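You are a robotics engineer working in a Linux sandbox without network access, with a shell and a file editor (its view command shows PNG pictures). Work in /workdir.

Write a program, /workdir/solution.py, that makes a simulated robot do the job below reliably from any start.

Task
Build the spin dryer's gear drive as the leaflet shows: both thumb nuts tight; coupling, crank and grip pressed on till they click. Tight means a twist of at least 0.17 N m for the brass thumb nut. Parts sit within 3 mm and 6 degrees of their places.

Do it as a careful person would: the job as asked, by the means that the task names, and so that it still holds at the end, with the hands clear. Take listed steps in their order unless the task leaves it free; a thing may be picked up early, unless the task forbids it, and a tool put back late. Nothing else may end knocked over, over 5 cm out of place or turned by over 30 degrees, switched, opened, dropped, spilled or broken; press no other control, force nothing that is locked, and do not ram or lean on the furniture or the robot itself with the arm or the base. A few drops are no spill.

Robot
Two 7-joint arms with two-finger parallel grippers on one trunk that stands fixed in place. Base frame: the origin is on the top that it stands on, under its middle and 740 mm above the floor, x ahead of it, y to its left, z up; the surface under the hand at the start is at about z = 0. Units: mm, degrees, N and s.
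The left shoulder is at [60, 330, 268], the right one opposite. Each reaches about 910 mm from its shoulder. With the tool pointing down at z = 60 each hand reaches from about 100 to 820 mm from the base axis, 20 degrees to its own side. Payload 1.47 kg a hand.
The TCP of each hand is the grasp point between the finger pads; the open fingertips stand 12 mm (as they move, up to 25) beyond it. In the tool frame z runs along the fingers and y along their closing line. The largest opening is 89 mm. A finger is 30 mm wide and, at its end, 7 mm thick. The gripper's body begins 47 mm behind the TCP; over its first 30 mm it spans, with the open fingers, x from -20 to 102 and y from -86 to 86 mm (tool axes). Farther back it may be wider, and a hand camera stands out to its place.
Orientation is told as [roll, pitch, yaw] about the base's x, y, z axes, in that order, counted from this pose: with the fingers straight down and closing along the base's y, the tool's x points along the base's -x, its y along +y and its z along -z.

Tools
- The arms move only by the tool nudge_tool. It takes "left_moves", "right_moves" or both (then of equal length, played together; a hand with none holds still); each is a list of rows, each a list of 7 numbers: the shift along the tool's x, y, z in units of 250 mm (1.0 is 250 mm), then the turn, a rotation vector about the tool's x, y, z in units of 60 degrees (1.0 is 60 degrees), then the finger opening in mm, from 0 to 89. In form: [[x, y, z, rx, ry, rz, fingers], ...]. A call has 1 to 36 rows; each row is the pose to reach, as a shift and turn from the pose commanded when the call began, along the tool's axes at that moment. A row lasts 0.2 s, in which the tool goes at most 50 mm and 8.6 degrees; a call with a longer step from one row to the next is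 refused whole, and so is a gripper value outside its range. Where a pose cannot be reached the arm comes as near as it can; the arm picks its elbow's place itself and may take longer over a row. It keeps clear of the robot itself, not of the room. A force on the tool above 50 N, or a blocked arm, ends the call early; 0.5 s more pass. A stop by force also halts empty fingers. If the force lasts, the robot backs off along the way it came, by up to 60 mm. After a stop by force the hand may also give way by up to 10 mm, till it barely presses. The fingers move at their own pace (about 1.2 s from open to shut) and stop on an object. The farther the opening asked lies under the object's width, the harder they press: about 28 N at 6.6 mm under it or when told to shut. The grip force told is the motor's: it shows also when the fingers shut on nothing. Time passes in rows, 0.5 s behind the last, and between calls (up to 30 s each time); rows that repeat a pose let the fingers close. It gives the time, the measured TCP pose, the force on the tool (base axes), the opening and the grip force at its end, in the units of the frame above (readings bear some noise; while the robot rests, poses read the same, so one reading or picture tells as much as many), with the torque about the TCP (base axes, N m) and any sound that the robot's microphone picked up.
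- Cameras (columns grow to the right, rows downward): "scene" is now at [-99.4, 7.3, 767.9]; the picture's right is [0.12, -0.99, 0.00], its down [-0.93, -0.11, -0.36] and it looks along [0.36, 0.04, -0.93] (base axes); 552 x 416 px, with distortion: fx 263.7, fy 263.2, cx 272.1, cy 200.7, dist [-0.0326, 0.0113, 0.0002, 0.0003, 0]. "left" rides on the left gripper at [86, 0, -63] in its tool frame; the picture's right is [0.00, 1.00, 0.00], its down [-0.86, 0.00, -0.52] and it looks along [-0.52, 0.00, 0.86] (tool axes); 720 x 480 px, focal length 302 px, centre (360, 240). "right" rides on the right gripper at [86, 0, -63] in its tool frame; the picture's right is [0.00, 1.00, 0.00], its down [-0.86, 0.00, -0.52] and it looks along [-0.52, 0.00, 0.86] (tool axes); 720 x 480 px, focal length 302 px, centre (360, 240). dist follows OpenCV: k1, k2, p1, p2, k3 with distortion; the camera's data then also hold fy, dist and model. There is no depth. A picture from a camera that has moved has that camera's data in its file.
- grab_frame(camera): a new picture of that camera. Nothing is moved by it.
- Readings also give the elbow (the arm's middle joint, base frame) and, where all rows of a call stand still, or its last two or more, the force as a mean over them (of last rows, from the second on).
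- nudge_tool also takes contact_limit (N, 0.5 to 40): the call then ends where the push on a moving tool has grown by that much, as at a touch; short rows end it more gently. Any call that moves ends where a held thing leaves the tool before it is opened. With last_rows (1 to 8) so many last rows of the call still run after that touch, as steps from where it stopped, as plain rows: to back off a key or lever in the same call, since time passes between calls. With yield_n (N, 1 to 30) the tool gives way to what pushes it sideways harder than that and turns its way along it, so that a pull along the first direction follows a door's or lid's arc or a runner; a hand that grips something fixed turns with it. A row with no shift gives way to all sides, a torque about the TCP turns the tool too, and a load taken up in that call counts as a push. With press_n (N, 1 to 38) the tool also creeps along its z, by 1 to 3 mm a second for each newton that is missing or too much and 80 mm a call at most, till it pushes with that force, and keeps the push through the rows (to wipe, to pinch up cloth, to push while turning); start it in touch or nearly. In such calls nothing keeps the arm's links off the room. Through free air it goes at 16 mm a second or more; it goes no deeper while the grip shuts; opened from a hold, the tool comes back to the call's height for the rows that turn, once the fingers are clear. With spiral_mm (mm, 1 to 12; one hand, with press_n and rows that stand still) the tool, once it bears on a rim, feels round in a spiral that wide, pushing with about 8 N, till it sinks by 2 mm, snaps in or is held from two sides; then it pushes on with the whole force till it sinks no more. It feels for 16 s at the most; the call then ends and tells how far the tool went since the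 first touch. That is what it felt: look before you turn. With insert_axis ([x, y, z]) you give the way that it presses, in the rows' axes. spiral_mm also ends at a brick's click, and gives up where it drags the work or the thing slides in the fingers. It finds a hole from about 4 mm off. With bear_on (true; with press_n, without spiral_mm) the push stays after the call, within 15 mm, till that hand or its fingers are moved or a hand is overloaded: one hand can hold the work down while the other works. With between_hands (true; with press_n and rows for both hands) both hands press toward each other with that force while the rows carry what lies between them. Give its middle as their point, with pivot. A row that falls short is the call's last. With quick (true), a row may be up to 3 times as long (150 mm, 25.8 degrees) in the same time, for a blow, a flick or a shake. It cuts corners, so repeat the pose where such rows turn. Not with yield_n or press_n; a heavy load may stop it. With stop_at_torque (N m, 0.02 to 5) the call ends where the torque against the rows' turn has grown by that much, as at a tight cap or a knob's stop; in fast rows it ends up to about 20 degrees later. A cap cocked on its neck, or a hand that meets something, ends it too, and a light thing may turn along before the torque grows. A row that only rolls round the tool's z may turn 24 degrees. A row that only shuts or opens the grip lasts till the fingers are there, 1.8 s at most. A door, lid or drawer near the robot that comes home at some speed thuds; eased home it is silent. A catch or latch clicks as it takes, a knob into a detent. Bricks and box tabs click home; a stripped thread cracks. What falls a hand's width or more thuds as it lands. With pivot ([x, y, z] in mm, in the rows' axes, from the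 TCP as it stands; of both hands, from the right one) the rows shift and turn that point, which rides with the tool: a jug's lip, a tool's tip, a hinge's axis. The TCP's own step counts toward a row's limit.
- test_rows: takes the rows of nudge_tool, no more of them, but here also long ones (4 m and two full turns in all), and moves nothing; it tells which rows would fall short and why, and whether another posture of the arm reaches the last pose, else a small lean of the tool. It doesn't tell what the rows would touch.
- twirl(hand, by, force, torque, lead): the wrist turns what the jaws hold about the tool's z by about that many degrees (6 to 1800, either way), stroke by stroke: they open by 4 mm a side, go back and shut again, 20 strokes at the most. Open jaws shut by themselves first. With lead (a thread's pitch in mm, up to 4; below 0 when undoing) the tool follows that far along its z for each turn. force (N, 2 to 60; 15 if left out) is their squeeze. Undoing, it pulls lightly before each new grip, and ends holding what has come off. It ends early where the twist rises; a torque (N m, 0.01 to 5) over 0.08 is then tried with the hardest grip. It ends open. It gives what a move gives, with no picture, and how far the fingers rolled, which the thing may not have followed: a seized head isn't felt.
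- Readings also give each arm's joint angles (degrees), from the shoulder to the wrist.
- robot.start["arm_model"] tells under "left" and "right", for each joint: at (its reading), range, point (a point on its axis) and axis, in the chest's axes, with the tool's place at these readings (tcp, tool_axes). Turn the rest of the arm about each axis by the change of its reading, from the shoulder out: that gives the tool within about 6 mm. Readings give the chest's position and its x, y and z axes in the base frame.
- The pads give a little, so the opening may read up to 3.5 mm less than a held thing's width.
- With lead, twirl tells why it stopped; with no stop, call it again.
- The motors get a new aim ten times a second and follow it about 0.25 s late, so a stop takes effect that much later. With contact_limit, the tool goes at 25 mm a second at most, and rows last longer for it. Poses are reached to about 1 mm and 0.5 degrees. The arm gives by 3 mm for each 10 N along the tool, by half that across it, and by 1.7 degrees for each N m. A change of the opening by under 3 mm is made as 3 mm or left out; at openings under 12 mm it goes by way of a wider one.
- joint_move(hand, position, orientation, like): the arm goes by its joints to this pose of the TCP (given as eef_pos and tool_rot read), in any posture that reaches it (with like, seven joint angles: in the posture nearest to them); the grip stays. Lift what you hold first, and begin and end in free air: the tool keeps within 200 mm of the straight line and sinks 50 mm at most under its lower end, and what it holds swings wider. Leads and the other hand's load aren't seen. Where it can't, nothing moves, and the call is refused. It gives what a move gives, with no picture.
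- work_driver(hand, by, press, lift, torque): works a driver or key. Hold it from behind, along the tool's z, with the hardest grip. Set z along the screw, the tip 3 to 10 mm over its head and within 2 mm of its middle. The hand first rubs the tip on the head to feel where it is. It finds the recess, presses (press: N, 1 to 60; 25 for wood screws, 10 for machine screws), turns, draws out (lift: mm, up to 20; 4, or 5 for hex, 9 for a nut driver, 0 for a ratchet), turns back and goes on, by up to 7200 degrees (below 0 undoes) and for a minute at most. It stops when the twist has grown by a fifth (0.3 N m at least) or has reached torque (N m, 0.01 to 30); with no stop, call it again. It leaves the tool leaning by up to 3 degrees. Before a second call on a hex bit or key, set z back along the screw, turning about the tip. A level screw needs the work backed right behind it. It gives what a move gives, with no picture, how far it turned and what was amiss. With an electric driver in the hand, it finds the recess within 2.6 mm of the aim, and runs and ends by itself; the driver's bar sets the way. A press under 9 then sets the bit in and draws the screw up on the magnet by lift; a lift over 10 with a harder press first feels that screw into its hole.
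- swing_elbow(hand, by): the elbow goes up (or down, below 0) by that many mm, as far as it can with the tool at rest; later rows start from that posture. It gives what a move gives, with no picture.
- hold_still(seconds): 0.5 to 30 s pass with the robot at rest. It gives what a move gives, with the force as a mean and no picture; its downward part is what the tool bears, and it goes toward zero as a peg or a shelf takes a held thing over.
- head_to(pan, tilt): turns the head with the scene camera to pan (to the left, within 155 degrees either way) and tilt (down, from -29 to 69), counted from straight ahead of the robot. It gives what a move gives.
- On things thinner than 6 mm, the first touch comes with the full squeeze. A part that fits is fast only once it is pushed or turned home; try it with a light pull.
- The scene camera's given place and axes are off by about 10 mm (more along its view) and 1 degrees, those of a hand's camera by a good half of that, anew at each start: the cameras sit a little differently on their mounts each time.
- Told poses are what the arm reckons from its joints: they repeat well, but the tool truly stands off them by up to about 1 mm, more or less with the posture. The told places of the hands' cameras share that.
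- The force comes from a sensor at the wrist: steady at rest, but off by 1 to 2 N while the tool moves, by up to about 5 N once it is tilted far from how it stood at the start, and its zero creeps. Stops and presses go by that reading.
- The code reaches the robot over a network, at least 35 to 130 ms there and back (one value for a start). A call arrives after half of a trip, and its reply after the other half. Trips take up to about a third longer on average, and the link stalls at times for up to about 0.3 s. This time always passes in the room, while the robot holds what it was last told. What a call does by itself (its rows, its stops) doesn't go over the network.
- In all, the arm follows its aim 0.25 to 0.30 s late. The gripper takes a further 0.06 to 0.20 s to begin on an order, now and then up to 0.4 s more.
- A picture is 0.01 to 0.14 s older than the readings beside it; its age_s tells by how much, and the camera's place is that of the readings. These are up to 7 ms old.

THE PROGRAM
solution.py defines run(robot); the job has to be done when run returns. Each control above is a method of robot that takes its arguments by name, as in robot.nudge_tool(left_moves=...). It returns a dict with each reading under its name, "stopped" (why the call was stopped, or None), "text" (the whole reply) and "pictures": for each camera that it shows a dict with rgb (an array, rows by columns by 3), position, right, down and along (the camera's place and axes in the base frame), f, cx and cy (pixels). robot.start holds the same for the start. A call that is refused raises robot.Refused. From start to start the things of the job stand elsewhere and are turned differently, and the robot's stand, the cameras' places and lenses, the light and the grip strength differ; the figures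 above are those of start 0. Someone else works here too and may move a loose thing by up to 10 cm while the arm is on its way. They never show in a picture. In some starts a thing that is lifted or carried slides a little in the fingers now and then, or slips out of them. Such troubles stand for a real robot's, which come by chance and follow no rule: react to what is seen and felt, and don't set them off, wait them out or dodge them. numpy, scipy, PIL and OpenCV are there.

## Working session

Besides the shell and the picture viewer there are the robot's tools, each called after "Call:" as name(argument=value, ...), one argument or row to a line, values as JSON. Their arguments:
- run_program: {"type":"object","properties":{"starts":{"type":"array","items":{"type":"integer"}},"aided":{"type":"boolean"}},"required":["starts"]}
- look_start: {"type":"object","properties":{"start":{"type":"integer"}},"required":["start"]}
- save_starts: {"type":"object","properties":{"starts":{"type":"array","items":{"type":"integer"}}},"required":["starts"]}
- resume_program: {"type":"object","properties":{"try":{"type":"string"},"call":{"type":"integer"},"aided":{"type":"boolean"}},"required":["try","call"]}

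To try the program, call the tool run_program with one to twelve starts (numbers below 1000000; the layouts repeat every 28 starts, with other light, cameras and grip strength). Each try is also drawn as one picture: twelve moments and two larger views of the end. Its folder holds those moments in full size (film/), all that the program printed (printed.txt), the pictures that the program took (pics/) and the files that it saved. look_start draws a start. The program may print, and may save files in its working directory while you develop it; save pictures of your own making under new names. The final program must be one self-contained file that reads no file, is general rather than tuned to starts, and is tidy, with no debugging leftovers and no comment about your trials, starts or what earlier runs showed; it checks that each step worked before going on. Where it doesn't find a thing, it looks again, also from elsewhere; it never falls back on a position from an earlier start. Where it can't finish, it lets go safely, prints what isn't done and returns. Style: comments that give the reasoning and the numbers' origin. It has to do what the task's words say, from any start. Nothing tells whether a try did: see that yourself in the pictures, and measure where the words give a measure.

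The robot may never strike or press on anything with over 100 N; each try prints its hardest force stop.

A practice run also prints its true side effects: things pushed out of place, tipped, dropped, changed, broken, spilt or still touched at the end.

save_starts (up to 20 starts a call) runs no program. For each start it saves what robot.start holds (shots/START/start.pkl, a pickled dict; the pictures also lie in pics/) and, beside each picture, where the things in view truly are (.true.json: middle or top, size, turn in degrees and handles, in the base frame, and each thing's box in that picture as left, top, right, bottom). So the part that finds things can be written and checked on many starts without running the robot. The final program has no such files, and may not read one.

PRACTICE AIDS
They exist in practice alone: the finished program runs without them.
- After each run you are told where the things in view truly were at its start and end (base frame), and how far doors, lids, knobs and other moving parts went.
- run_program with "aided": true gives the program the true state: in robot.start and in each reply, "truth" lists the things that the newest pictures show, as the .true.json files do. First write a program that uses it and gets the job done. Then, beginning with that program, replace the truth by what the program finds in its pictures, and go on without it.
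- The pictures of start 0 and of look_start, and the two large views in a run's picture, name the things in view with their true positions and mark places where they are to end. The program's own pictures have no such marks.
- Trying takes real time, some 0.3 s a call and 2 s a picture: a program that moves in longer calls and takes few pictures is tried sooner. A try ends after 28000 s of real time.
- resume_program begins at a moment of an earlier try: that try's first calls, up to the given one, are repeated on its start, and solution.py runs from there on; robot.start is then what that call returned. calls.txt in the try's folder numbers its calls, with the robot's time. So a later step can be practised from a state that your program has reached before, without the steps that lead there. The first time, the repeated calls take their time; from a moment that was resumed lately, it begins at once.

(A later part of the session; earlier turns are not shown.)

```bash
cd /workdir && cat src/e_arm.py src/f_bench.py
```

```text
# ---------------------------------------------------------------------------------------------
# The arms: kinematics, and balls that stand for their bulk
# ---------------------------------------------------------------------------------------------

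SHOULDER = {"left": np.array([60.0, 330, 268]), "right": np.array([60.0, -330, 268])}
SENSE = {"left": -1, "right": 1}  # the left arm counts joints 1, 3, 5 and 7 the other way round
# From each joint to the next with all readings at 0, and the joints' ranges (from arm_model).
LINKS = np.array([(0, 0, 0), (0, 0, 0), (52.5, 0, 293), (-77.5, 0, 342.5), (0, 0, 0), (-76, 0, 97),
                  (0, 0, 149.8)])
LOWEST = np.array([-175, -116, -175, -3, -175, -95, -175.0]) + 4
HIGHEST = np.array([175, 118, 175, 181, 175, 178, 175.0]) - 4
# (joint, x, y, z, radius) in the frame behind that joint, from the right arm's outline in the
# scene camera; the left arm is its mirror image. The last three balls are the wrist.
ARM_BALLS = np.array([(1, 0, -15, 0, 55), (1, 0, 78, 0, 55), (1, 0, 88, 65, 48), (1, 0, 75, 130, 52),
                      (1, 0, 0, 140, 58), (2, 15, 0, 215, 52), (3, 0, 0, 0, 58), (3, 0, -65, 0, 55),
                      (3, -38, -78, 65, 48), (3, -77.5, -62, 130, 52), (3, -77.5, 0, 140, 55),
                      (4, 0, -10, -130, 48), (4, 0, -62, -115, 45), (4, 0, -72, -55, 42),
                      (4, 0, -62, 0, 48), (5, 0, 0, 0, 52), (5, -76, 0, 0, 52), (5, -76, 0, 60, 45)])
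UPPER_ARM, WRIST = slice(0, 5), slice(len(ARM_BALLS) - 3, None)  # the latter with the hand
COLUMNS = {side: Body(cores=[drum(65, 0, 25, *at[:2], 12), drum(52, 0, 200, *at[:2], 12),
                             lathe([(52, 150), (65, 220), (65, 310), (40, 325)], *at[:2], 12)])
           for side, at in SHOULDER.items()}
# The scene camera's post: foot, ball head, clamp plate and the rod that leans back.
POST = Body(cores=[drum(50, 0, 38, n=12), drum(34, 38, 92, n=12), box((-112, 78), (-30, 30), (90, 112)),
                   np.vstack([ring(18, 106, -10, n=8), ring(18, 800, -150, n=8)])])
STAND = [(body, np.eye(4)) for body in (POST, *COLUMNS.values())]


def frames(side, Q):
    """For postures Q: each joint's place, the axes behind it, and the tool's pose."""
    Q = np.radians(np.atleast_2d(Q))
    place, axes = np.tile(SHOULDER[side], (len(Q), 1)), np.tile(np.eye(3), (len(Q), 1, 1))
    places, all_axes = [], []
    for j in range(7):
        about = np.array([0, 1, 0] if j % 2 else [0, 0, SENSE[side]])
        axes = axes @ Rotation.from_rotvec(Q[:, j, None] * about).as_matrix()
        places.append(place)
        all_axes.append(axes)
        place = place + axes @ LINKS[j]
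    tool = np.tile(np.eye(4), (len(Q), 1, 1))
    tool[:, :3, :3], tool[:, :3, 3] = axes * [-1, -1, 1], place
    return np.stack(places, 1), np.stack(all_axes, 1), tool


def postures(side, goals):
    """Elbow-up postures for these tool poses, and which of them get there."""
    goals = np.reshape(goals, (-1, 4, 4))
    bearing = heading((goals[:, :3, 3] - 200 * goals[:, :3, 2] - SHOULDER[side]).T)
    Q = np.tile([0.0, 10, 0, 115, 0, 55, 0], (len(goals), 1))
    Q[:, 0] = SENSE[side] * bearing
    Q[:, 6] = wrap(SENSE[side] * (bearing - heading(goals[:, :2, 0].T)))
    willing = np.array([1, 1, 0.02, 1, 1, 1, 1])  # joint 3 would swing the elbow sideways
    for _ in range(40):
        places, axes, tool = frames(side, Q)
        miss = np.c_[(goals[:, :3, 3] - tool[:, :3, 3]) / 300,
                     Rotation.from_matrix(goals[:, :3, :3] @ tool[:, :3, :3].swapaxes(1, 2)).as_rotvec()]
        A = np.where(np.arange(7)[:, None] % 2, axes[..., 1], SENSE[side] * axes[..., 2])
        J = np.concatenate([np.cross(A, tool[:, None, :3, 3] - places) / 300, A], 2)
        WJ = J * willing[:, None]
        step = np.degrees(WJ @ np.linalg.solve(J.swapaxes(1, 2) @ WJ + 1e-4 * np.eye(6), miss[..., None]))[..., 0]
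        if np.abs(step).max() < 1e-3:
            break
        Q = np.clip(Q + step / np.maximum(1, np.abs(step).max(1, keepdims=True) / 15), LOWEST, HIGHEST)
    return Q, np.abs(miss).max(1) < 1e-3


def hand_balls(opening):
    """(x, y, z, radius) in the tool frame: fingertips, ribs, knuckles, body and camera."""
    half, tip = opening / 2, fingertip(opening)
    balls = [(x, s * (half + y), tip - back, r) for s in (1, -1) for xs, y, back, r in (
        ((-12, -4, 4, 12), 3.5, 4, 4), ((-12, 0, 12), 3.5, 13, 4), ((-8, 8), 6, 20, 8),
        ((-8, 8), 6, 34, 9), ((0,), 16, 56, 20)) for x in xs]
    balls += [(0, s * y, -72, 25) for s in (1, -1) for y in (15, max(half + 17, 40))]
    return np.array(balls + [(45, 0, -72, 22), (82, 0, -70, 23), (0, 0, -110, 48), (0, 0, -150, 45)], float)


def arm_balls(side, Q, hand):
    """The middles (posture, ball, xyz) and the radii of the balls of an arm and its hand."""
    places, axes, tool = frames(side, Q)
    j = ARM_BALLS[:, 0].astype(int)
    arm = places[:, j] + np.einsum("nbij,bj->nbi", axes[:, j], ARM_BALLS[:, 1:4] * [1, SENSE[side], 1])
    hand_at = tool[:, None, :3, 3] + np.einsum("nij,bj->nbi", tool[:, :3, :3], hand[:, :3])
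    return np.concatenate([arm, hand_at], 1), np.r_[ARM_BALLS[:, 4], hand[:, 3]]


class Trouble(Exception):
    """A step did not work."""


class Arm:
    """One arm's controls, in poses of the base frame."""

    def __init__(self, robot, side):
        self.robot, self.side = robot, side
        self.clicked = False  # whether a click was heard since this was last reset
        self.read(robot.start)
        self.asked = 89.0  # the opening last asked for
        self.load = None  # (part, its pose in the tool frame)
        self.clear_z = None  # while the hand is down at its work: the height that it came from
        self.told_camera = inv(self.pose) @ told_pose(robot.start["pictures"][side])
        self.camera = self.told_camera  # the camera's true pose in the tool frame, once calibrated
        self.trust = 0.0  # how well the fingers' outline bore that pose out

    def read(self, reply):
        self.pose = shift(*reply[self.side + "_eef_pos"])
        self.pose[:3, :3] = Rotation.from_euler("xyz", reply[self.side + "_tool_rot"], degrees=True).as_matrix()
        self.pose = self.pose @ TOOL_DOWN
        self.joints = np.array(reply[self.side + "_joint angles"], float)
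        self.opening = reply[self.side + "_grip_width"]
        self.force = np.array(reply[self.side + "_force"], float)
        self.torque = np.array(reply[self.side + "_wrist_torque"], float)
        self.stopped = reply["stopped"]
        heard = [line for line in reply["text"].splitlines() if line.startswith("heard")]
        self.clicked |= any(word in line for line in heard for word in ("snap", "click"))

    def play(self, poses, openings=None, **options):
        """One row for each pose; the fingers stay as asked, or take these openings."""
        openings = openings or [self.asked] * len(poses)
        steps = [inv(self.pose) @ T for T in poses]
        rows = [np.r_[D[:3, 3] / 250, turn_of(D) / 60, opening].round(6).tolist()
                for D, opening in zip(steps, openings)]
        self.asked = openings[-1]
        self.read(self.robot.nudge_tool(**{self.side + "_moves": rows}, **options))

    def line(self, goal, mm=25.0, degrees=8.0, **options):
        """Go straight to goal, with at most these steps a row, and come to rest."""
        D = inv(self.pose) @ goal
        n = int(np.clip(np.ceil(max(norm(D[:3, 3]) / mm, norm(turn_of(D)) / degrees)), 1, 33))
        shares = [(k + 1) / n for k in range(n)] + [1, 1]
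        self.play([self.pose @ shift(*s * D[:3, 3]) @ turn(*s * turn_of(D)) for s in shares], **options)

    def go(self, goal, **options):
        """The same, where nothing ought to be in the way."""
        self.line(goal, **options)
        if self.stopped or self.off(goal):
            raise Trouble(f"the {self.side} hand did not get there: {self.stopped}")

    def set_fingers(self, opening):
        self.play([self.pose], [opening])

    def joint_move(self, q):
        goal = frames(self.side, q)[2][0]
        angles = Rotation.from_matrix((goal @ TOOL_DOWN)[:3, :3]).as_euler("xyz", degrees=True)
        self.read(self.robot.joint_move(hand=self.side, position=goal[:3, 3].tolist(),
                                        orientation=angles.tolist(), like=q.tolist()))

    def push(self, most, farthest):
        """From a touch, press down till it clicks, takes that force or has gone that far; then ease off.

        The arm gives by 0.3 mm/N along the tool and 0.15 across. It also bends sideways under a push,
        which would cock the part, so each step gives way to the side force and to a third more.
        """
        start, free, aim = self.pose, self.force, np.zeros(3)
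        for _ in range(16):
            load = self.force - free
            if self.clicked or load[2] > most - 2 or start[2, 3] - self.pose[2, 3] > farthest:
                break
            step = np.r_[np.clip(0.2 * load[:2], -1, 1), -min(0.3 * (most - load[2]), 2)]
            self.play([shift(*step) @ self.pose] * 2)
            if self.stopped:
                return
            aim += step
        self.play([shift(*(self.pose - start)[:3, 3] - aim) @ self.pose] * 2)

    def tighten(self, by, torque):
        """Turn a nut on by that many degrees at the most; the twist that it took, if it stopped."""
        self.read(self.robot.twirl(hand=self.side, by=float(by), torque=torque, lead=1.0))
        self.asked = self.opening
        slipped_at = re.search(r"at about ([\d.]+) N m", self.stopped or "")
        return float(slipped_at[1]) if slipped_at else torque * ("torque asked" in (self.stopped or ""))

    def trace(self, q):
        """Lead the tool along the way that the joints would take to q."""
        n = int(np.abs(q - self.joints).sum() / 3) + 2
        poses = list(frames(self.side, np.linspace(self.joints, q, n))[2][1:])
        for k in range(0, len(poses), 18):
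            self.play(poses[k:k + 18])
            if self.stopped:
                return

    def off(self, goal):
        """Whether the tool has stayed clearly short of goal."""
        miss = inv(self.pose) @ goal
        return norm(miss[:3, 3]) > 4 or norm(turn_of(miss)) > 3

    def look(self, picture=None):
        picture = picture or self.robot.grab_frame(camera=self.side)["pictures"][self.side]
        if self.trust < 0.92 and not self.load:
            self.calibrate(View(picture, self.told_camera))
        tool = told_pose(picture) @ inv(self.told_camera)
        view = View(picture, tool @ self.camera, [(fingers(self.opening), tool)])
        view.tool = tool
        return view

    def calibrate(self, view):
        """Find where the camera truly sits from the outline of the fingers in its picture."""
        body = fingers(self.opening)
        # Its told place is off by about 5 mm and half a degree, which is more than one fit finds.
        guesses = [self.told_camera @ inv(self.camera)] + [shift(*at) for at in box(*[(-6, 6)] * 3)]
        for guess in guesses:
            T = view.fit(body, guess, [5, 5, 5, 0.5, 0.5, 0.5], self.told_camera, reach=30)
            if view.match(body, T) > self.trust:
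                self.camera, self.trust = inv(T) @ self.told_camera, view.match(body, T)
            if self.trust > 0.88:
                break

# ---------------------------------------------------------------------------------------------
# The bench: what stands where, and safe ways for the arms between it
# ---------------------------------------------------------------------------------------------

class Part:
    def __init__(self, key):
        self.key, self.kind, self.body = key, KINDS[key], KINDS[key].body
        self.pose = None  # None while it is in a hand or not found
        self.last_place = None  # where it was last known to be
        self.lay = None  # its pose when it was last taken
        self.fallen = False  # whether it may have come to rest in an unusual way
        self.placed = False  # whether it is on its pin
        self.done = False
        self.votes = 0j  # how its mark is turned on the base: one pitch is a full turn of this number

    def lose(self, place):
        self.pose, self.last_place, self.placed = None, np.array(place), False


def above(T, by):
    """Backed off from a tool pose, half way between straight up and back along the fingers."""
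    way = np.array([0, 0, 1]) - T[:3, 2]
    return shift(*by * way / norm(way)) @ T


def distance(a, b):
    """Between postures, in degrees of the shoulder's swing; the wrist's joints move less bulk."""
    return norm((a - b) * [1, 1, 1, 0.7, 0.4, 0.4, 0.25], axis=-1)


def sweep(corners):
    """Postures every 2 degrees along a way by the joints."""
    return np.vstack([np.linspace(a, b, int(distance(a, b) / 2) + 2) for a, b in zip(corners, corners[1:])])


def road_map(side):
    """A lattice of postures with the fingers down, and the links between neighbours."""
    reaches, heights = (190, 250, 330, 430, 540, 640), (150, 210, 280, 350, 420)
    ahead, reached = postures(side, [shift(*SHOULDER[side][:2]) @ shift(reach, 0, z) @ turn(x=180)
                                     for reach in reaches for z in heights])
    bearings, rolls = range(-168, 169, 12), range(-150, 151, 60)
    nodes = np.array([[bearing, q[1], 0, q[3], 0, q[5], roll] for bearing in bearings for roll in rolls for q in ahead])
    index = np.arange(len(nodes)).reshape(len(bearings), len(rolls), len(reaches), len(heights))
    links = np.vstack([np.c_[np.delete(index, 0, k).ravel(), np.delete(index, -1, k).ravel()] for k in range(4)])
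    return nodes, links[reached[links % len(ahead)].all(1)]


ROADS = {side: road_map(side) for side in SHOULDER}


class Bench:
    ROOMY = 25.0  # mm of air that make a way through the room safe; more earns nothing
    RISE = 80.0  # from this far above, the hand comes down to its work in a straight line

    def __init__(self, robot):
        self.robot = robot
        self.arms = {side: Arm(robot, side) for side in SHOULDER}
        self.room = Room()
        self.base = Part("base")
        self.parts = [Part(key) for key in ORDER]
        self.rest = []  # (body, pose) of the bridge's rest, once seen
        self.shunned = []  # (side, tool pose) that proved hard to get to

    def other(self, arm):
        return self.arms["left" if arm.side == "right" else "right"]

    def things(self, but=()):
        return [(p.body, p.pose) for p in [self.base] + self.parts if p.pose is not None and p not in but] + self.rest

    def hand(self, arm):
        """The balls of a hand as it is now, with its load."""
        balls = hand_balls(max(arm.opening, 12))
        if arm.load:
            part, held = arm.load
            corners = carry(held, np.vstack([v[::max(1, len(v) // 12)] for v in part.body.lumps]))
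            balls = np.vstack([balls, np.c_[corners, np.full(len(corners), 2.0)]])
        return balls

    def air(self, side, Q, hand, but=(), close=False):
        """The air round each ball in each posture; the other arm's column counts, not its links.

        In close work things are known to a millimetre, so air round the fingers counts fourfold.
        """
        middles, radii = arm_balls(side, Q, hand)

        def gaps(things, middles=middles, radii=radii):
            flat = middles.reshape(-1, 3)
            least = np.min([body.distance(carry(inv(T), flat)) for body, T in things], axis=0)
            return least.reshape(middles.shape[:2]) - radii

        air = middles[..., 2] - radii
        # The holds keep the fingertips off the top; on the way, a part may have been put anywhere.
        air = np.where(radii > 15, 2 * air, np.inf) if close else air - 40
        if self.things(but):
            air = np.minimum(air, gaps(self.things(but)) * (np.where(radii > 15, 2, 4) if close else 1))
        air = np.minimum(air, self.room.distance(middles) - radii)
        air[:, UPPER_ARM] = np.inf  # it stays above all but the leaflet, and far from that
        air = np.minimum(air, self.room.inside(self.room.walls, middles) - radii)
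        air = np.minimum(air, gaps([thing for thing in STAND if thing[0] is not COLUMNS[side]]))
        own = norm(middles[:, WRIST, None] - middles[:, None, UPPER_ARM], axis=-1) - radii[UPPER_ARM]
        air[:, WRIST] = np.min([air[:, WRIST], own.min(2) - radii[WRIST],
                                gaps([(COLUMNS[side], np.eye(4))], middles[:, WRIST], radii[WRIST])], axis=0)
        return air

    def between(self, side, Q, hand, Q_other, hand_other):
        """The air from each ball of one arm, in each posture, to the other arm in any of its postures."""
        a, ra = arm_balls(side, Q, hand)
        b, rb = arm_balls("left" if side == "right" else "right", Q_other, hand_other)
        gaps = [KDTree(b[:, sized].reshape(-1, 3)).query(a, distance_upper_bound=300)[0] - rb[sized].max()
                for sized in (rb < 10, (rb >= 10) & (rb < 30), (rb >= 30) & (rb < 50), rb >= 50)]
        return np.min(gaps, axis=0) - ra

    def rate(self, side, goals, opening, but=()):
        """The worth of working at each tool pose: about the air there and on the way down, in mm."""
        Q, reached = postures(side, [above(T, up * self.RISE) for T in goals for up in (0, 0.25, 1)])
        air = np.full(len(Q), -999.0)
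        if reached.any():
            air[reached] = self.air(side, Q[reached], hand_balls(opening), but, close=True).min(1)
        air = np.minimum(air.reshape(-1, 3).min(1), self.ROOMY)
        # Prefer joints far from their ends, an arm that isn't stretched and a wrist that is bent.
        ends = np.minimum(Q - LOWEST, HIGHEST - Q)[:, [3, 5, 6]] - [0, 0, 10]
        slack = np.c_[ends, Q[:, 3] - 55, np.abs(Q[:, 5]) - 20].min(1).reshape(-1, 3).min(1)
        worth = np.where(air > 0, air * np.interp(slack, [-20, 0, 20], [0.1, 0.4, 1]) + slack / 100 + 0.3, air)
        for shunned_side, U in self.shunned:
            worth -= [30 * (side == shunned_side and norm(T[:3, 3] - U[:3, 3]) < 30
                            and norm(turn_of(inv(U) @ T)) < 25) for T in goals]
        return worth

    def route(self, arm, goal=None, parking=None):
        """Postures that lead through free air to the posture goal.

        Or, given what it costs to stay at each posture of the road map, round the other arm to one of them.
        """
        side, hand, other = arm.side, self.hand(arm), self.other(arm)
        nodes, links = ROADS[side]
        nodes = np.vstack([nodes, arm.joints, arm.joints if goal is None else goal])
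        first, last = len(nodes) - 2, len(nodes) - 1

        def air_round(Q):
            air = self.air(side, Q, hand)
            if goal is None:
                air = np.minimum(air, self.between(side, Q, hand, other.joints, self.hand(other)))
            return air, arm_balls(side, Q, hand)[0]

        ends = list(zip(*air_round(nodes[first:])))

        def toll(Q):
            """The factor on a way's length. Its ends may be tight; away from them each ball is to get clear."""
            air, middles = air_round(Q)
            due = np.min([there - 2 + 0.1 * norm(middles - at, axis=2) for there, at in ends], axis=0)
            lack = (np.minimum(due, self.ROOMY) - air).max(1).clip(0)
            return 1 + (lack / 4) ** 2 + 1e5 * (lack > 18)

        def cost(a, b):
            return toll(sweep(nodes[[a, b]])).max() * distance(nodes[a], nodes[b])

        if goal is not None and toll(sweep(nodes[first:])).max() < 1.5:
            return nodes[first:]
        tolls = np.r_[toll(nodes[:first]), 1, 1]
        near = [(end, k) for end in (first, last)[:1 if goal is None else 2]
                for k in np.argsort(distance(nodes[end], nodes[:first]) * tolls[:first])[:20]]
        links = np.vstack([links, near])
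        costs = tolls[links].max(1) * distance(*nodes[links.T])
        known = np.zeros(len(links), bool)
        if goal is None:
            links = np.vstack([links, np.c_[np.full(first, last), np.arange(first)]])
            costs, known = np.r_[costs, parking + 1], np.r_[known, np.ones(first, bool)]
        number = {frozenset(link): k for k, link in enumerate(links.tolist())}
        while True:  # only the links of the best way are looked at closely
            graph = csr_matrix((costs + 1e-6, links.T), (len(nodes),) * 2)
            total, onward = dijkstra(graph, directed=False, indices=last, return_predecessors=True)
            if total[first] > 2e4:
                raise Trouble(f"the {side} arm finds no free way")
            way = [first]
            while way[-1] != last:
                way.append(onward[way[-1]])
            used = [number[frozenset(link)] for link in zip(way, way[1:])]
            if known[used].all():
                break
            for k in [k for k in used if not known[k]]:
                costs[k], known[k] = cost(*links[k]), True
        way, run, short = way[:-1] if goal is None else way, np.cumsum(np.r_[0, costs[used]]), [0]
        while short[-1] < len(way) - 1:  # cut the corners that can be cut
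            a = short[-1]
            short.append(next(b for b in range(len(way) - 1, a, -1)
                              if b == a + 1 or cost(way[a], way[b]) < run[b] - run[a] + 10))
        return nodes[[way[k] for k in short]]

    def make_room(self, arm, Q):
        """Move the other arm out of the way of these postures of arm."""
        idle, Q = self.other(arm), np.vstack([arm.joints, Q])

        def apart(P, Q):
            return self.between(idle.side, P, self.hand(idle), Q, self.hand(arm)).min(1)

        if apart(idle.joints, Q) > 35:
            return
        room = apart(ROADS[idle.side][0], Q[np.linspace(0, len(Q) - 1, 12).astype(int)])
        self.follow(idle, self.route(idle, parking=np.interp(room, [10, 15, 50, 150], [1e5, 3000, 60, 0])))
        if apart(idle.joints, Q) < 8:
            raise Trouble(f"the {idle.side} arm can't make room")

    def follow(self, arm, route):
        for goal in route[1:]:
            start = arm.joints
            if np.abs(goal - start).max() < 0.5:
                continue
            # joint_move takes only legs that keep near their straight line.
            legs = int(np.abs((goal - start) / [55, 40, 90, 60, 90, 70, 400]).max()) + 1
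            for q in np.linspace(start, goal, legs + 1)[1:]:
                try:
                    arm.joint_move(q)
                except self.robot.Refused:
                    arm.trace(q)
                if arm.stopped or arm.off(frames(arm.side, q)[2][0]):
                    raise Trouble(f"the {arm.side} arm did not get there: {arm.stopped}")

    def travel(self, arm, goal, up=0.0):
        """Go through free air to up above goal, with room made for going on down."""
        try:
            over, there = postures(arm.side, [above(goal, up), goal])[0]
            route = self.route(arm, over)
            self.make_room(arm, sweep([*route, there]))
            self.follow(arm, route)
        except Trouble:
            if not (arm.load and arm.stopped):  # a lost load says nothing against the pose
                self.shunned.append((arm.side, goal))
            raise
```

```bash
cd /workdir && cat src/g_search.py src/h_handling.py
```

```text
# ---------------------------------------------------------------------------------------------
# Looking round
# ---------------------------------------------------------------------------------------------

class Lookout(Bench):
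    SURE = 0.27  # the least score of a sighting that counts

    def __init__(self, robot):
        super().__init__(robot)
        balls = [arm_balls(side, arm.joints, self.hand(arm)) for side, arm in self.arms.items()]
        self.first_balls = np.vstack([b[0][0] for b in balls]), np.concatenate([b[1] for b in balls])
        self.surveyed = False
        self.mirages = []  # (key, place) of sightings that a close look did not bear out

    def robot_mask(self, view, arm=None):
        """The pixels that the robot takes up in a picture of that arm's camera, or the scene's."""
        mask = np.uint8(view.cover(view.hiding + STAND))
        for one in self.arms.values():
            middles, radii = arm_balls(one.side, one.joints, self.hand(one))
            depths = (middles[0] - view.eye) @ view.pose[:3, 2]
            for pixel, r, depth in list(zip(view.project(middles[0]), radii, depths))[:WRIST.start if one is arm else None]:
                if depth > 1.2 * r and np.abs(pixel).max() < 3000:
                    cv2.circle(mask, tuple(map(int, pixel)), int(1.1 * r * view.f[0] / depth), 1, -1)
        return mask > 0

    def study(self, arm, picture=None):
        """A hand camera's picture, with the top and the tints worked out."""
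        view = arm.look(picture)
        view.blind = self.robot_mask(view, arm)
        self.room.find_top(view, view.blind)
        view.tints = tints(view)
        return view

    def scan_scene(self, picture=None):
        picture = picture or self.robot.grab_frame(camera="scene")["pictures"]["scene"]
        view = View(picture, told_pose(picture))
        self.room.find_top(view, self.robot_mask(view))
        self.room.learn(view)
        self.chart()

    def chart(self):
        if not self.surveyed:  # later, slanting views would only blur the outline
            self.room.outline(self.first_balls)
        self.room.chart(self.things() + STAND)

    def spot(self, view, parts, near=None):
        """(score, key, pose) of what a picture shows of these parts, apart from the other things."""
        others = self.things(but=parts)
        if any(p.key == "bridge" for p in parts):
            others = [thing for thing in others if thing[0] is not REST]

        def where(point):
            return (self.room.inside(self.room.edges, point) > 10 and norm(point - view.eye) < 680
                    and (near is None or norm((point - near)[:2]) < 130))

        return [(score, key, T) for key, odds in {p.key: 0.9 if p.fallen else 0.75 for p in parts}.items()
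                for score, T in sightings(view, key, view.blind, where, odds)
                if score > self.SURE and not overlaps(KINDS[key].body, T, others)]

    def assign(self, seen, parts):
        """Give each of these parts the best sighting that no better one explains."""
        taken, left = [], list(parts)
        for score, key, T in sorted(seen, key=lambda one: -one[0]):
            body = KINDS[key].body
            if overlaps(body, T, taken):
                continue
            taken.append((body, T))
            alike = [p for p in left if p.key == key]
            if alike:
                part = min(alike, key=lambda p: 0 if p.last_place is None else norm(p.last_place - T[:3, 3]))
                part.pose = T
                left.remove(part)
                if key == "bridge" and T[2, 3] > 10:
                    self.rest = [(REST, shift(z=-T[2, 3]) @ T)]
        return left

    def viewpoints(self):
        """Cells on the top, and tool poses high over them with how well each would show each cell."""
        cells = self.room.cells[::8, ::8].reshape(-1, 3)
        cells, points = cells[self.room.inside(self.room.edges, cells) > -100] + [0, 0, 10], []
        for side, arm in self.arms.items():
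            poses = [shift(*SHOULDER[side][:2]) @ turn(z=a) @ shift(reach, 0, z) @ turn(z=yaw) @ TOOL_DOWN
                     for a in range(-180, 180, 20) for reach in (280, 400, 520, 640) for z in (240, 330)
                     for yaw in range(0, 360, 60)]
            poses = [T for T in poses if self.room.inside(self.room.edges, T[:3, 3]) > 30
                     and self.room.inside(self.room.walls, carry(T, [(0, 0, 0), arm.camera[:3, 3]])).min() > 130]
            for T, q, reached in zip(poses, *postures(side, poses)):
                if reached:
                    x, y, depth = carry(inv(T @ arm.camera), cells).T
                    # The picture spans 1.19 by 0.79 to each side; the fingers fill its lower middle.
                    shown = (abs(x) < 1.05 * depth) & (y > -0.68 * depth) & (y < np.where(abs(x) > 0.75 * depth, 0.6, 0.08) * depth)
                    points.append((arm, T, q, shown * np.clip((640 - norm([x, y, depth], axis=0)) / 200, 0, 1)))
        return cells, points

    def search(self, views=()):
        """Look from one place after another till all missing parts are found."""
        held = [arm.load[0] for arm in self.arms.values() if arm.load]
        missing = [p for p in [self.base] + self.parts if p.pose is None and p not in held]
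        cells, points = self.viewpoints()
        unseen, seen = np.ones(len(cells)), []
        for _ in range(16):
            for part in missing:
                part.pose = None
            for view in views:
                seen += [(score * (0.5 if any(key == k and norm(T[:3, 3] - at) < 15 for k, at in self.mirages) else 1), key, T)
                         for score, key, T in self.spot(view, missing)]
                self.room.learn(view)
            left = self.assign([one for one in seen if one[0] > self.SURE], missing)
            self.chart()
            if not left:
                return
            # A moved or fallen part is near its last place; at first the parts lie round the middle.
            likely = sum(1 / (1 + (norm(cells - self.room.middle, axis=1) / 450) ** 4) if p.last_place is None
                         else 1 / (1 + (norm((cells - p.last_place)[:, :2], axis=1) / 130) ** 3) for p in left)
            likely *= unseen * (self.room.inside(self.room.edges, cells) > 0)
            arm, shown = self.go_to_look(points, cells, likely)
            unseen *= 1 - 0.9 * shown
            views = [self.study(arm)]
        raise Trouble("not found: " + ", ".join(p.kind.name for p in left))

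    def scout(self):
        """Look at what is still unseen round the parts and the shoulders, for the arms need room there."""
        cells, points = self.viewpoints()
        places = [T[:2, 3] for _, T in self.things()] + [at[:2] for at in SHOULDER.values()]
        unseen = np.interp(np.min([norm(cells[:, :2] - at, axis=1) for at in places], axis=0), [200, 400], [1, 0])
        for _ in range(4):
            likely = unseen * (self.room.distance(cells + [0, 0, 220]) < 0)
            if max(point[3] @ likely for point in points) < 8:
                return
            arm, shown = self.go_to_look(points, cells, likely)
            unseen *= 1 - 0.9 * shown
            self.room.learn(self.study(arm))
            self.chart()

    def go_to_look(self, points, cells, likely):
        """Take a free hand to the viewpoint that shows the most of the likely cells."""
        choices = []
        for arm, T, q, shown in sorted(points, key=lambda point: -point[3] @ likely):
            if not arm.load and self.air(arm.side, q, self.hand(arm)).min() > 20:
                eye = (T @ arm.camera)[:3, 3]
                shown = shown * ~np.any([body.hides(eye, cells, 15) for body, _ in STAND], axis=0)
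                choices.append((shown @ likely / (1 + np.abs(q - arm.joints)[:6].max() / 300), arm, T, shown))
                if len(choices) == 80:
                    break
        for _, arm, T, shown in sorted(choices, key=lambda choice: -choice[0]):
            try:
                self.travel(arm, T)
                return arm, shown
            except Trouble:
                continue
        raise Trouble("no hand can get anywhere to look")

    def survey(self):
        self.scan_scene(self.robot.start["pictures"]["scene"])
        views = [self.study(arm, self.robot.start["pictures"][side]) for side, arm in self.arms.items()]
        for view in views:
            self.room.learn(view)
        self.chart()
        for arm in self.arms.values():
            arm.set_fingers(50)  # narrower fingers hide less, and need less room
        self.search(views)
        self.scan_scene()
        self.scout()
        self.surveyed = True
        self.look_at_base()

    def look_at_base(self):
        """Measure the base from close by; only its pins tell its two ends apart."""
        poses = [shift(*self.base.pose[:2, 3], 150) @ turn(z=yaw) @ shift(x=20) @ TOOL_DOWN
                 for yaw in heading(self.base.pose[:, 0]) + np.array([60, 90, 120, 240, 270, 300])]
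        choices = [(worth, side, T) for side, arm in self.arms.items()
                   for worth, T in zip(self.rate(side, poses, arm.opening), poses)]
        for _, side, T in sorted(choices, key=lambda choice: -choice[0])[:6]:
            try:
                self.travel(self.arms[side], T)
            except Trouble:
                continue
            view, others = self.arms[side].look(), self.things([self.base])
            U = view.fit(BASE, self.base.pose, [5, 5, 0, 0, 0, 3], others=others, reach=15)
            ends = [view.fit(FITTINGS, U @ turn(z=a), [1, 1, 0, 0, 0, 1], others=others) for a in (0, 180)]
            pins = [view.match(PINS, U, others) for U in ends]
            if max(pins) > min(pins) + 0.1:
                self.base.pose = ends[np.argmax(pins)]
                return
        raise Trouble("the base can't be made out")


def overlaps(body, T, things):
    """Whether a body stands where one of these things is."""
    middles = carry(T, [v.mean(0) for v in body.lumps])
    return any(other.distance(carry(inv(U), middles)).min() < 3
               or body.distance(carry(inv(T) @ U, [v.mean(0) for v in other.lumps])).min() < 3 for other, U in things)

# ---------------------------------------------------------------------------------------------
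# Taking parts up and setting them down
# ---------------------------------------------------------------------------------------------

def rest_for(kind, lay, G):
    """How a part that lay so, and is held at G, can be set down: upright, or else on its side."""
    back = -G[:3, 2]
    if back[2] > 0.3:  # the hand would lean by less than 72 degrees
        return np.eye(4)
    if tilt(lay) < 170:
        return shift(*-lay[:2, 3]) @ lay
    return shift(z=kind.hold[0] / 2) @ turn(y=-90) @ turn(z=-heading(back))


def grasps(part, lay):
    """For a part that lies so: its width, the tool poses in its frame that take it, and their drawbacks."""
    (width, low, top), at, holds, drawbacks = part.kind.hold, 0.0, [], []
    if tilt(lay) < 10:
        ways = itertools.product(range(0, 360, 15 if part.kind.round else 180), (0, -25, 25, -45, 45))
    else:
        if part.key == "crank":
            (width, low, top), at = CRANK_PIN, CRANK_ARM
        # The fingers close level and across the part's axis, which for a lying part is along its x.
        sides = range(0, 360, 30) if tilt(lay) > 170 else (90, 270)
        ways = [(side, heading((lay @ turn(z=side))[2, [2, 0]]) + lean)
                for side in sides for lean in range(-70, 71, 7)]
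    tip, bulk = fingertip(width), hand_balls(width + 16)
    bulk = bulk[bulk[:, 3] > 15]
    slides = box(np.arange(-20, 21), [0], np.arange(-10, 30, 0.5) - tip)
    corners = slides[:, None] + box((-12, 12), [0], (tip - 4, tip - 50))  # rounded by 4 mm
    axis = np.linspace([at, 0, low], [at, 0, top], 40)
    for side, lean in ways:
        F = shift(at, 0, (low + top) / 2) @ turn(z=side) @ turn(y=lean) @ TOOL_DOWN
        rest = rest_for(part.kind, lay, F)
        stays_lying = tilt(lay) > 10 and abs(tilt(rest) - tilt(lay)) < 10
        # Slide the fingers in their plane till the pads cover the most of the hold's length.
        free = np.all([carry(T @ F, corners)[..., 2].min(1) >= least for T, least in ((lay, 5.5), (rest, 5.5))], axis=0)
        if rest[2, 2] > 0.5 or part.kind.pitch or at:  # keep off the gear or the crank's arm
            free &= carry(F, corners)[..., 2].min(1) > low + 3.99
        x, _, z = np.moveaxis(carry(inv(F), axis) - slides[:, None], -1, 0)
        cover = ((abs(x) < 12) & (z < tip - 2) & (z > tip - 45)).mean(1) * free
        k = np.argmax(cover - 0.005 * abs(slides[:, 0]))
        off_top = all((carry(T @ F @ shift(*slides[k]), bulk[:, :3])[:, 2] > bulk[:, 3] + 3).all() for T in (lay, rest))
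        # Beside the white gear, the spacer has to be held by the pads' edge.
        for aside in (0, -7, 7) if part.key == "spacer" and lean == 0 else (0,):
            if cover[k] > 0.2 and off_top:
                holds.append(F @ shift(*slides[k]) @ shift(aside))
                drawbacks.append(6 * (1 - cover[k]) + min(abs(wrap(lean)), 60) / 30 + 16 * stays_lying)
    return width, np.reshape(holds, (-1, 4, 4)), np.array(drawbacks)


def endwise_grasps(part, lay):
    """The same with the fingers closing along a lying part's axis; they serve to lay it down elsewhere."""
    x, low, top = CRANK_WEB if part.key == "crank" else (0, 0, part.body.points[:, 2].max())
    F = shift(*carry(lay, [x, 0, (low + top) / 2])) @ turn(z=heading(lay[:, 2]) + 90)
    holds = []
    for side, lean in itertools.product((0, 180), (0, -25, 25)):
        T = F @ turn(z=side) @ turn(y=lean) @ TOOL_DOWN
        lowest = carry(T, box((-12, 12), [0], [fingertip(top - low) - 4]))[:, 2].min()
        holds.append(inv(lay) @ T @ shift(z=(lowest - 5.5) / np.cos(np.radians(lean))))
    return top - low, np.array(holds), np.array([18, 20, 20] * 2)


def true_spin(view, kind, T, others):
    """Turn a toothed part about its axis till its teeth fit the picture."""
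    fits = [view.fit(kind.body, T @ turn(z=a), [1, 1, 0, 0, 0, 4], others=others, reach=3)
            for a in np.arange(0, kind.pitch - 1, min(kind.pitch / 3, 12))]
    return max(fits, key=lambda U: view.match(kind.body, U, others))


class Handler(Lookout):
    THERE = 0.33  # the least share of its edges by which a part is known again from close by

    def come_over(self, arm, goal):
        self.travel(arm, goal, self.RISE)
        arm.clear_z = arm.pose[2, 3]

    def leave(self, arm):
        """Rise from the work; an empty hand lets go of whatever it is shut on."""
        if arm.clear_z is not None:
            if not arm.load and arm.asked == 0:
                arm.set_fingers(arm.opening + 8)
            arm.line(above(arm.pose, max(arm.clear_z - arm.pose[2, 3], 0)), mm=15)
            arm.clear_z = None
        self.feel_load(arm)

    def feel_load(self, arm):
        if arm.load and arm.opening < 3:
            part, arm.load = arm.load[0], None
            part.lose(arm.pose[:3, 3])
            part.fallen = True
            raise Trouble(f"the {part.kind.name} slipped out of the fingers")

    def find_again(self, view, part, reach):
        """Measure a part anew from close by; if it isn't there, it is lost."""
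        others, middle = self.things([part]), shift(*carry(part.pose, part.body.middle))
        # From afar, the two ends of a lying drum are easily mixed up.
        ends = (0, 180) if part.kind.round and abs(tilt(part.pose) - 90) < 1 else (0,)
        T = max((view.fit(part.body, middle @ turn(z=a) @ inv(middle) @ part.pose, [3, 3, 0, 0, 0, 4], middle, others,
                          reach=reach) for a in ends), key=lambda U: view.match(part.body, U, others))
        if part.kind.pitch and tilt(T) < 10:
            T = true_spin(view, part.kind, T, others)
        if view.match(part.body, T, others) < self.THERE:
            self.mirages.append((part.key, part.pose[:3, 3]))
            part.lose(part.pose[:3, 3])
            raise Trouble(f"the {part.kind.name} is not where it was")
        part.pose = T

    def reach_for(self, arm, part, goal, opening, reaches=(10, 6)):
        """Bring the hand to goal by a part, corrected by a look from above and one from there."""
        arm.set_fingers(opening)
        self.come_over(arm, goal)
        for reach in reaches:
            before = part.pose
            self.find_again(arm.look(), part, reach)
            spins_freely = part.kind.round and abs(before[2, 2]) > 0.98
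            change = (framed(before, part.pose) if spins_freely else part.pose) @ inv(before)
            if norm(turn_of(change)) > 12:
                raise Trouble(f"the {part.kind.name} is turned otherwise than it seemed")
            goal = change @ goal
            arm.go(goal, mm=5, contact_limit=8)

    def take(self, arm, part, G, width):
        self.reach_for(arm, part, part.pose @ G, width + 16)
        arm.set_fingers(0)
        if not -3.5 < arm.opening - width < 2:  # the pads give a little
            raise Trouble(f"the fingers missed the {part.kind.name}")
        # Shutting has pushed the part to the middle between the pads.
        T = arm.pose @ shift(y=-(inv(arm.pose) @ part.pose @ G)[1, 3]) @ inv(arm.pose) @ part.pose
        view = arm.look()
        T = view.fit(part.body, T, [1, 1, 0, 0, 0, 2], shift(*arm.pose[:3, 3]), self.things([part]), reach=4)
        arm.load, part.lay = (part, inv(view.tool) @ T), T
        part.lose(T[:3, 3])
        self.leave(arm)

    def regard_load(self, arm, view):
        """Measure how the part sits in the fingers, for it may have slid or swung between the pads.

        One picture can't tell a shift along the line of sight, so only a shift by its weight is allowed.
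        """
        part, held = arm.load
        pads = framed(turn(z=heading(view.tool[:, 1]) - 90), view.tool @ shift(z=15))

        def fitted(down, swing):
            guess = pads @ shift(z=-down) @ turn(y=swing) @ inv(pads) @ view.tool @ held
            T = view.fit(part.body, guess, [0, 0.2, 2, 0, 5 * bool(swing), 0], pads, reach=4)
            return view.match(part.body, T) - 0.08 * bool(down) - 0.08 * bool(swing), T

        T = max((fitted(down, swing) for down in (0, -6, -3, 3, 6, 9, 12) for swing in (0, -14, -7, -2, 2, 7, 14)),
                key=lambda one: one[0])[1]
        arm.load = part, inv(view.tool) @ T
        return T

    def spots(self, part, sides):
        """Poses on the top, free all round and in easy reach of these arms."""
        cells = self.room.cells[::6, ::6].reshape(-1, 3) + [0, 0, 8]
        low = np.min([body.distance(carry(inv(T), cells)) for body, T in self.things([part])], axis=0)
        tall = np.min([self.room.distance(cells), 2 * self.room.inside(self.room.edges, cells)]
                      + [body.distance(cells) for body, _ in STAND], axis=0)
        worth = (np.minimum(low - part.body.radius, 60) + np.minimum(tall, 150) / 2
                 - norm(cells - self.base.pose[:3, 3], axis=1) / 50)
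        for side in sides:
            worth -= np.maximum(abs(norm((cells - SHOULDER[side])[:, :2], axis=1) - 470) - 150, 0)
        poses = []
        for _ in range(3):
            best = cells[np.argmax(worth)]
            worth[norm(cells - best, axis=1) < 70] = -np.inf
            poses += [shift(*best[:2]) @ turn(z=a) @ shift(*-part.body.middle[:2]) for a in range(0, 360, 36)]
        return np.array(poses)

    def set_down(self, arm, fit_side):
        """Set the load down where it can be taken better: if it is upright, by the arm of fit_side."""
        part, held = arm.load
        rest = rest_for(part.kind, part.lay, inv(held))
        places = self.spots(part, {arm.side, fit_side}) @ rest
        width, holds, _ = grasps(part, rest)
        holds = holds[holds[:, 2, 2] < holds[:, 2, 2].min() + (0.01 if tilt(rest) < 10 else 0.2)]  # the most upright
        holds = holds[::max(1, len(holds) // 4)]
        onward = self.rate(fit_side, [T @ G for T in places for G in holds], width + 16).reshape(len(places), -1).max(1)
        worth = self.rate(arm.side, places @ inv(held), arm.opening + 16)
        if worth.max() <= 0:
            raise Trouble(f"there is no place for the {part.kind.name}")
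        place = places[np.argmax(np.where(worth > 0, np.minimum(worth, onward.clip(0)) + worth / 10, -1))]
        self.come_over(arm, place @ inv(held))
        arm.go(shift(z=20) @ place @ inv(held), mm=5, contact_limit=6)
        self.regard_load(arm, arm.look())
        goal = place @ inv(arm.load[1])
        arm.go(shift(z=6) @ goal, mm=4, degrees=4, contact_limit=6)
        arm.line(shift(z=-4) @ goal, mm=1.5, contact_limit=3)
        self.feel_load(arm)
        if arm.pose[2, 3] - goal[2, 3] > 4:
            raise Trouble(f"something is under the {part.kind.name}")
        part.pose, arm.load = place, None
        arm.set_fingers(arm.opening + 16)
        self.leave(arm)
```

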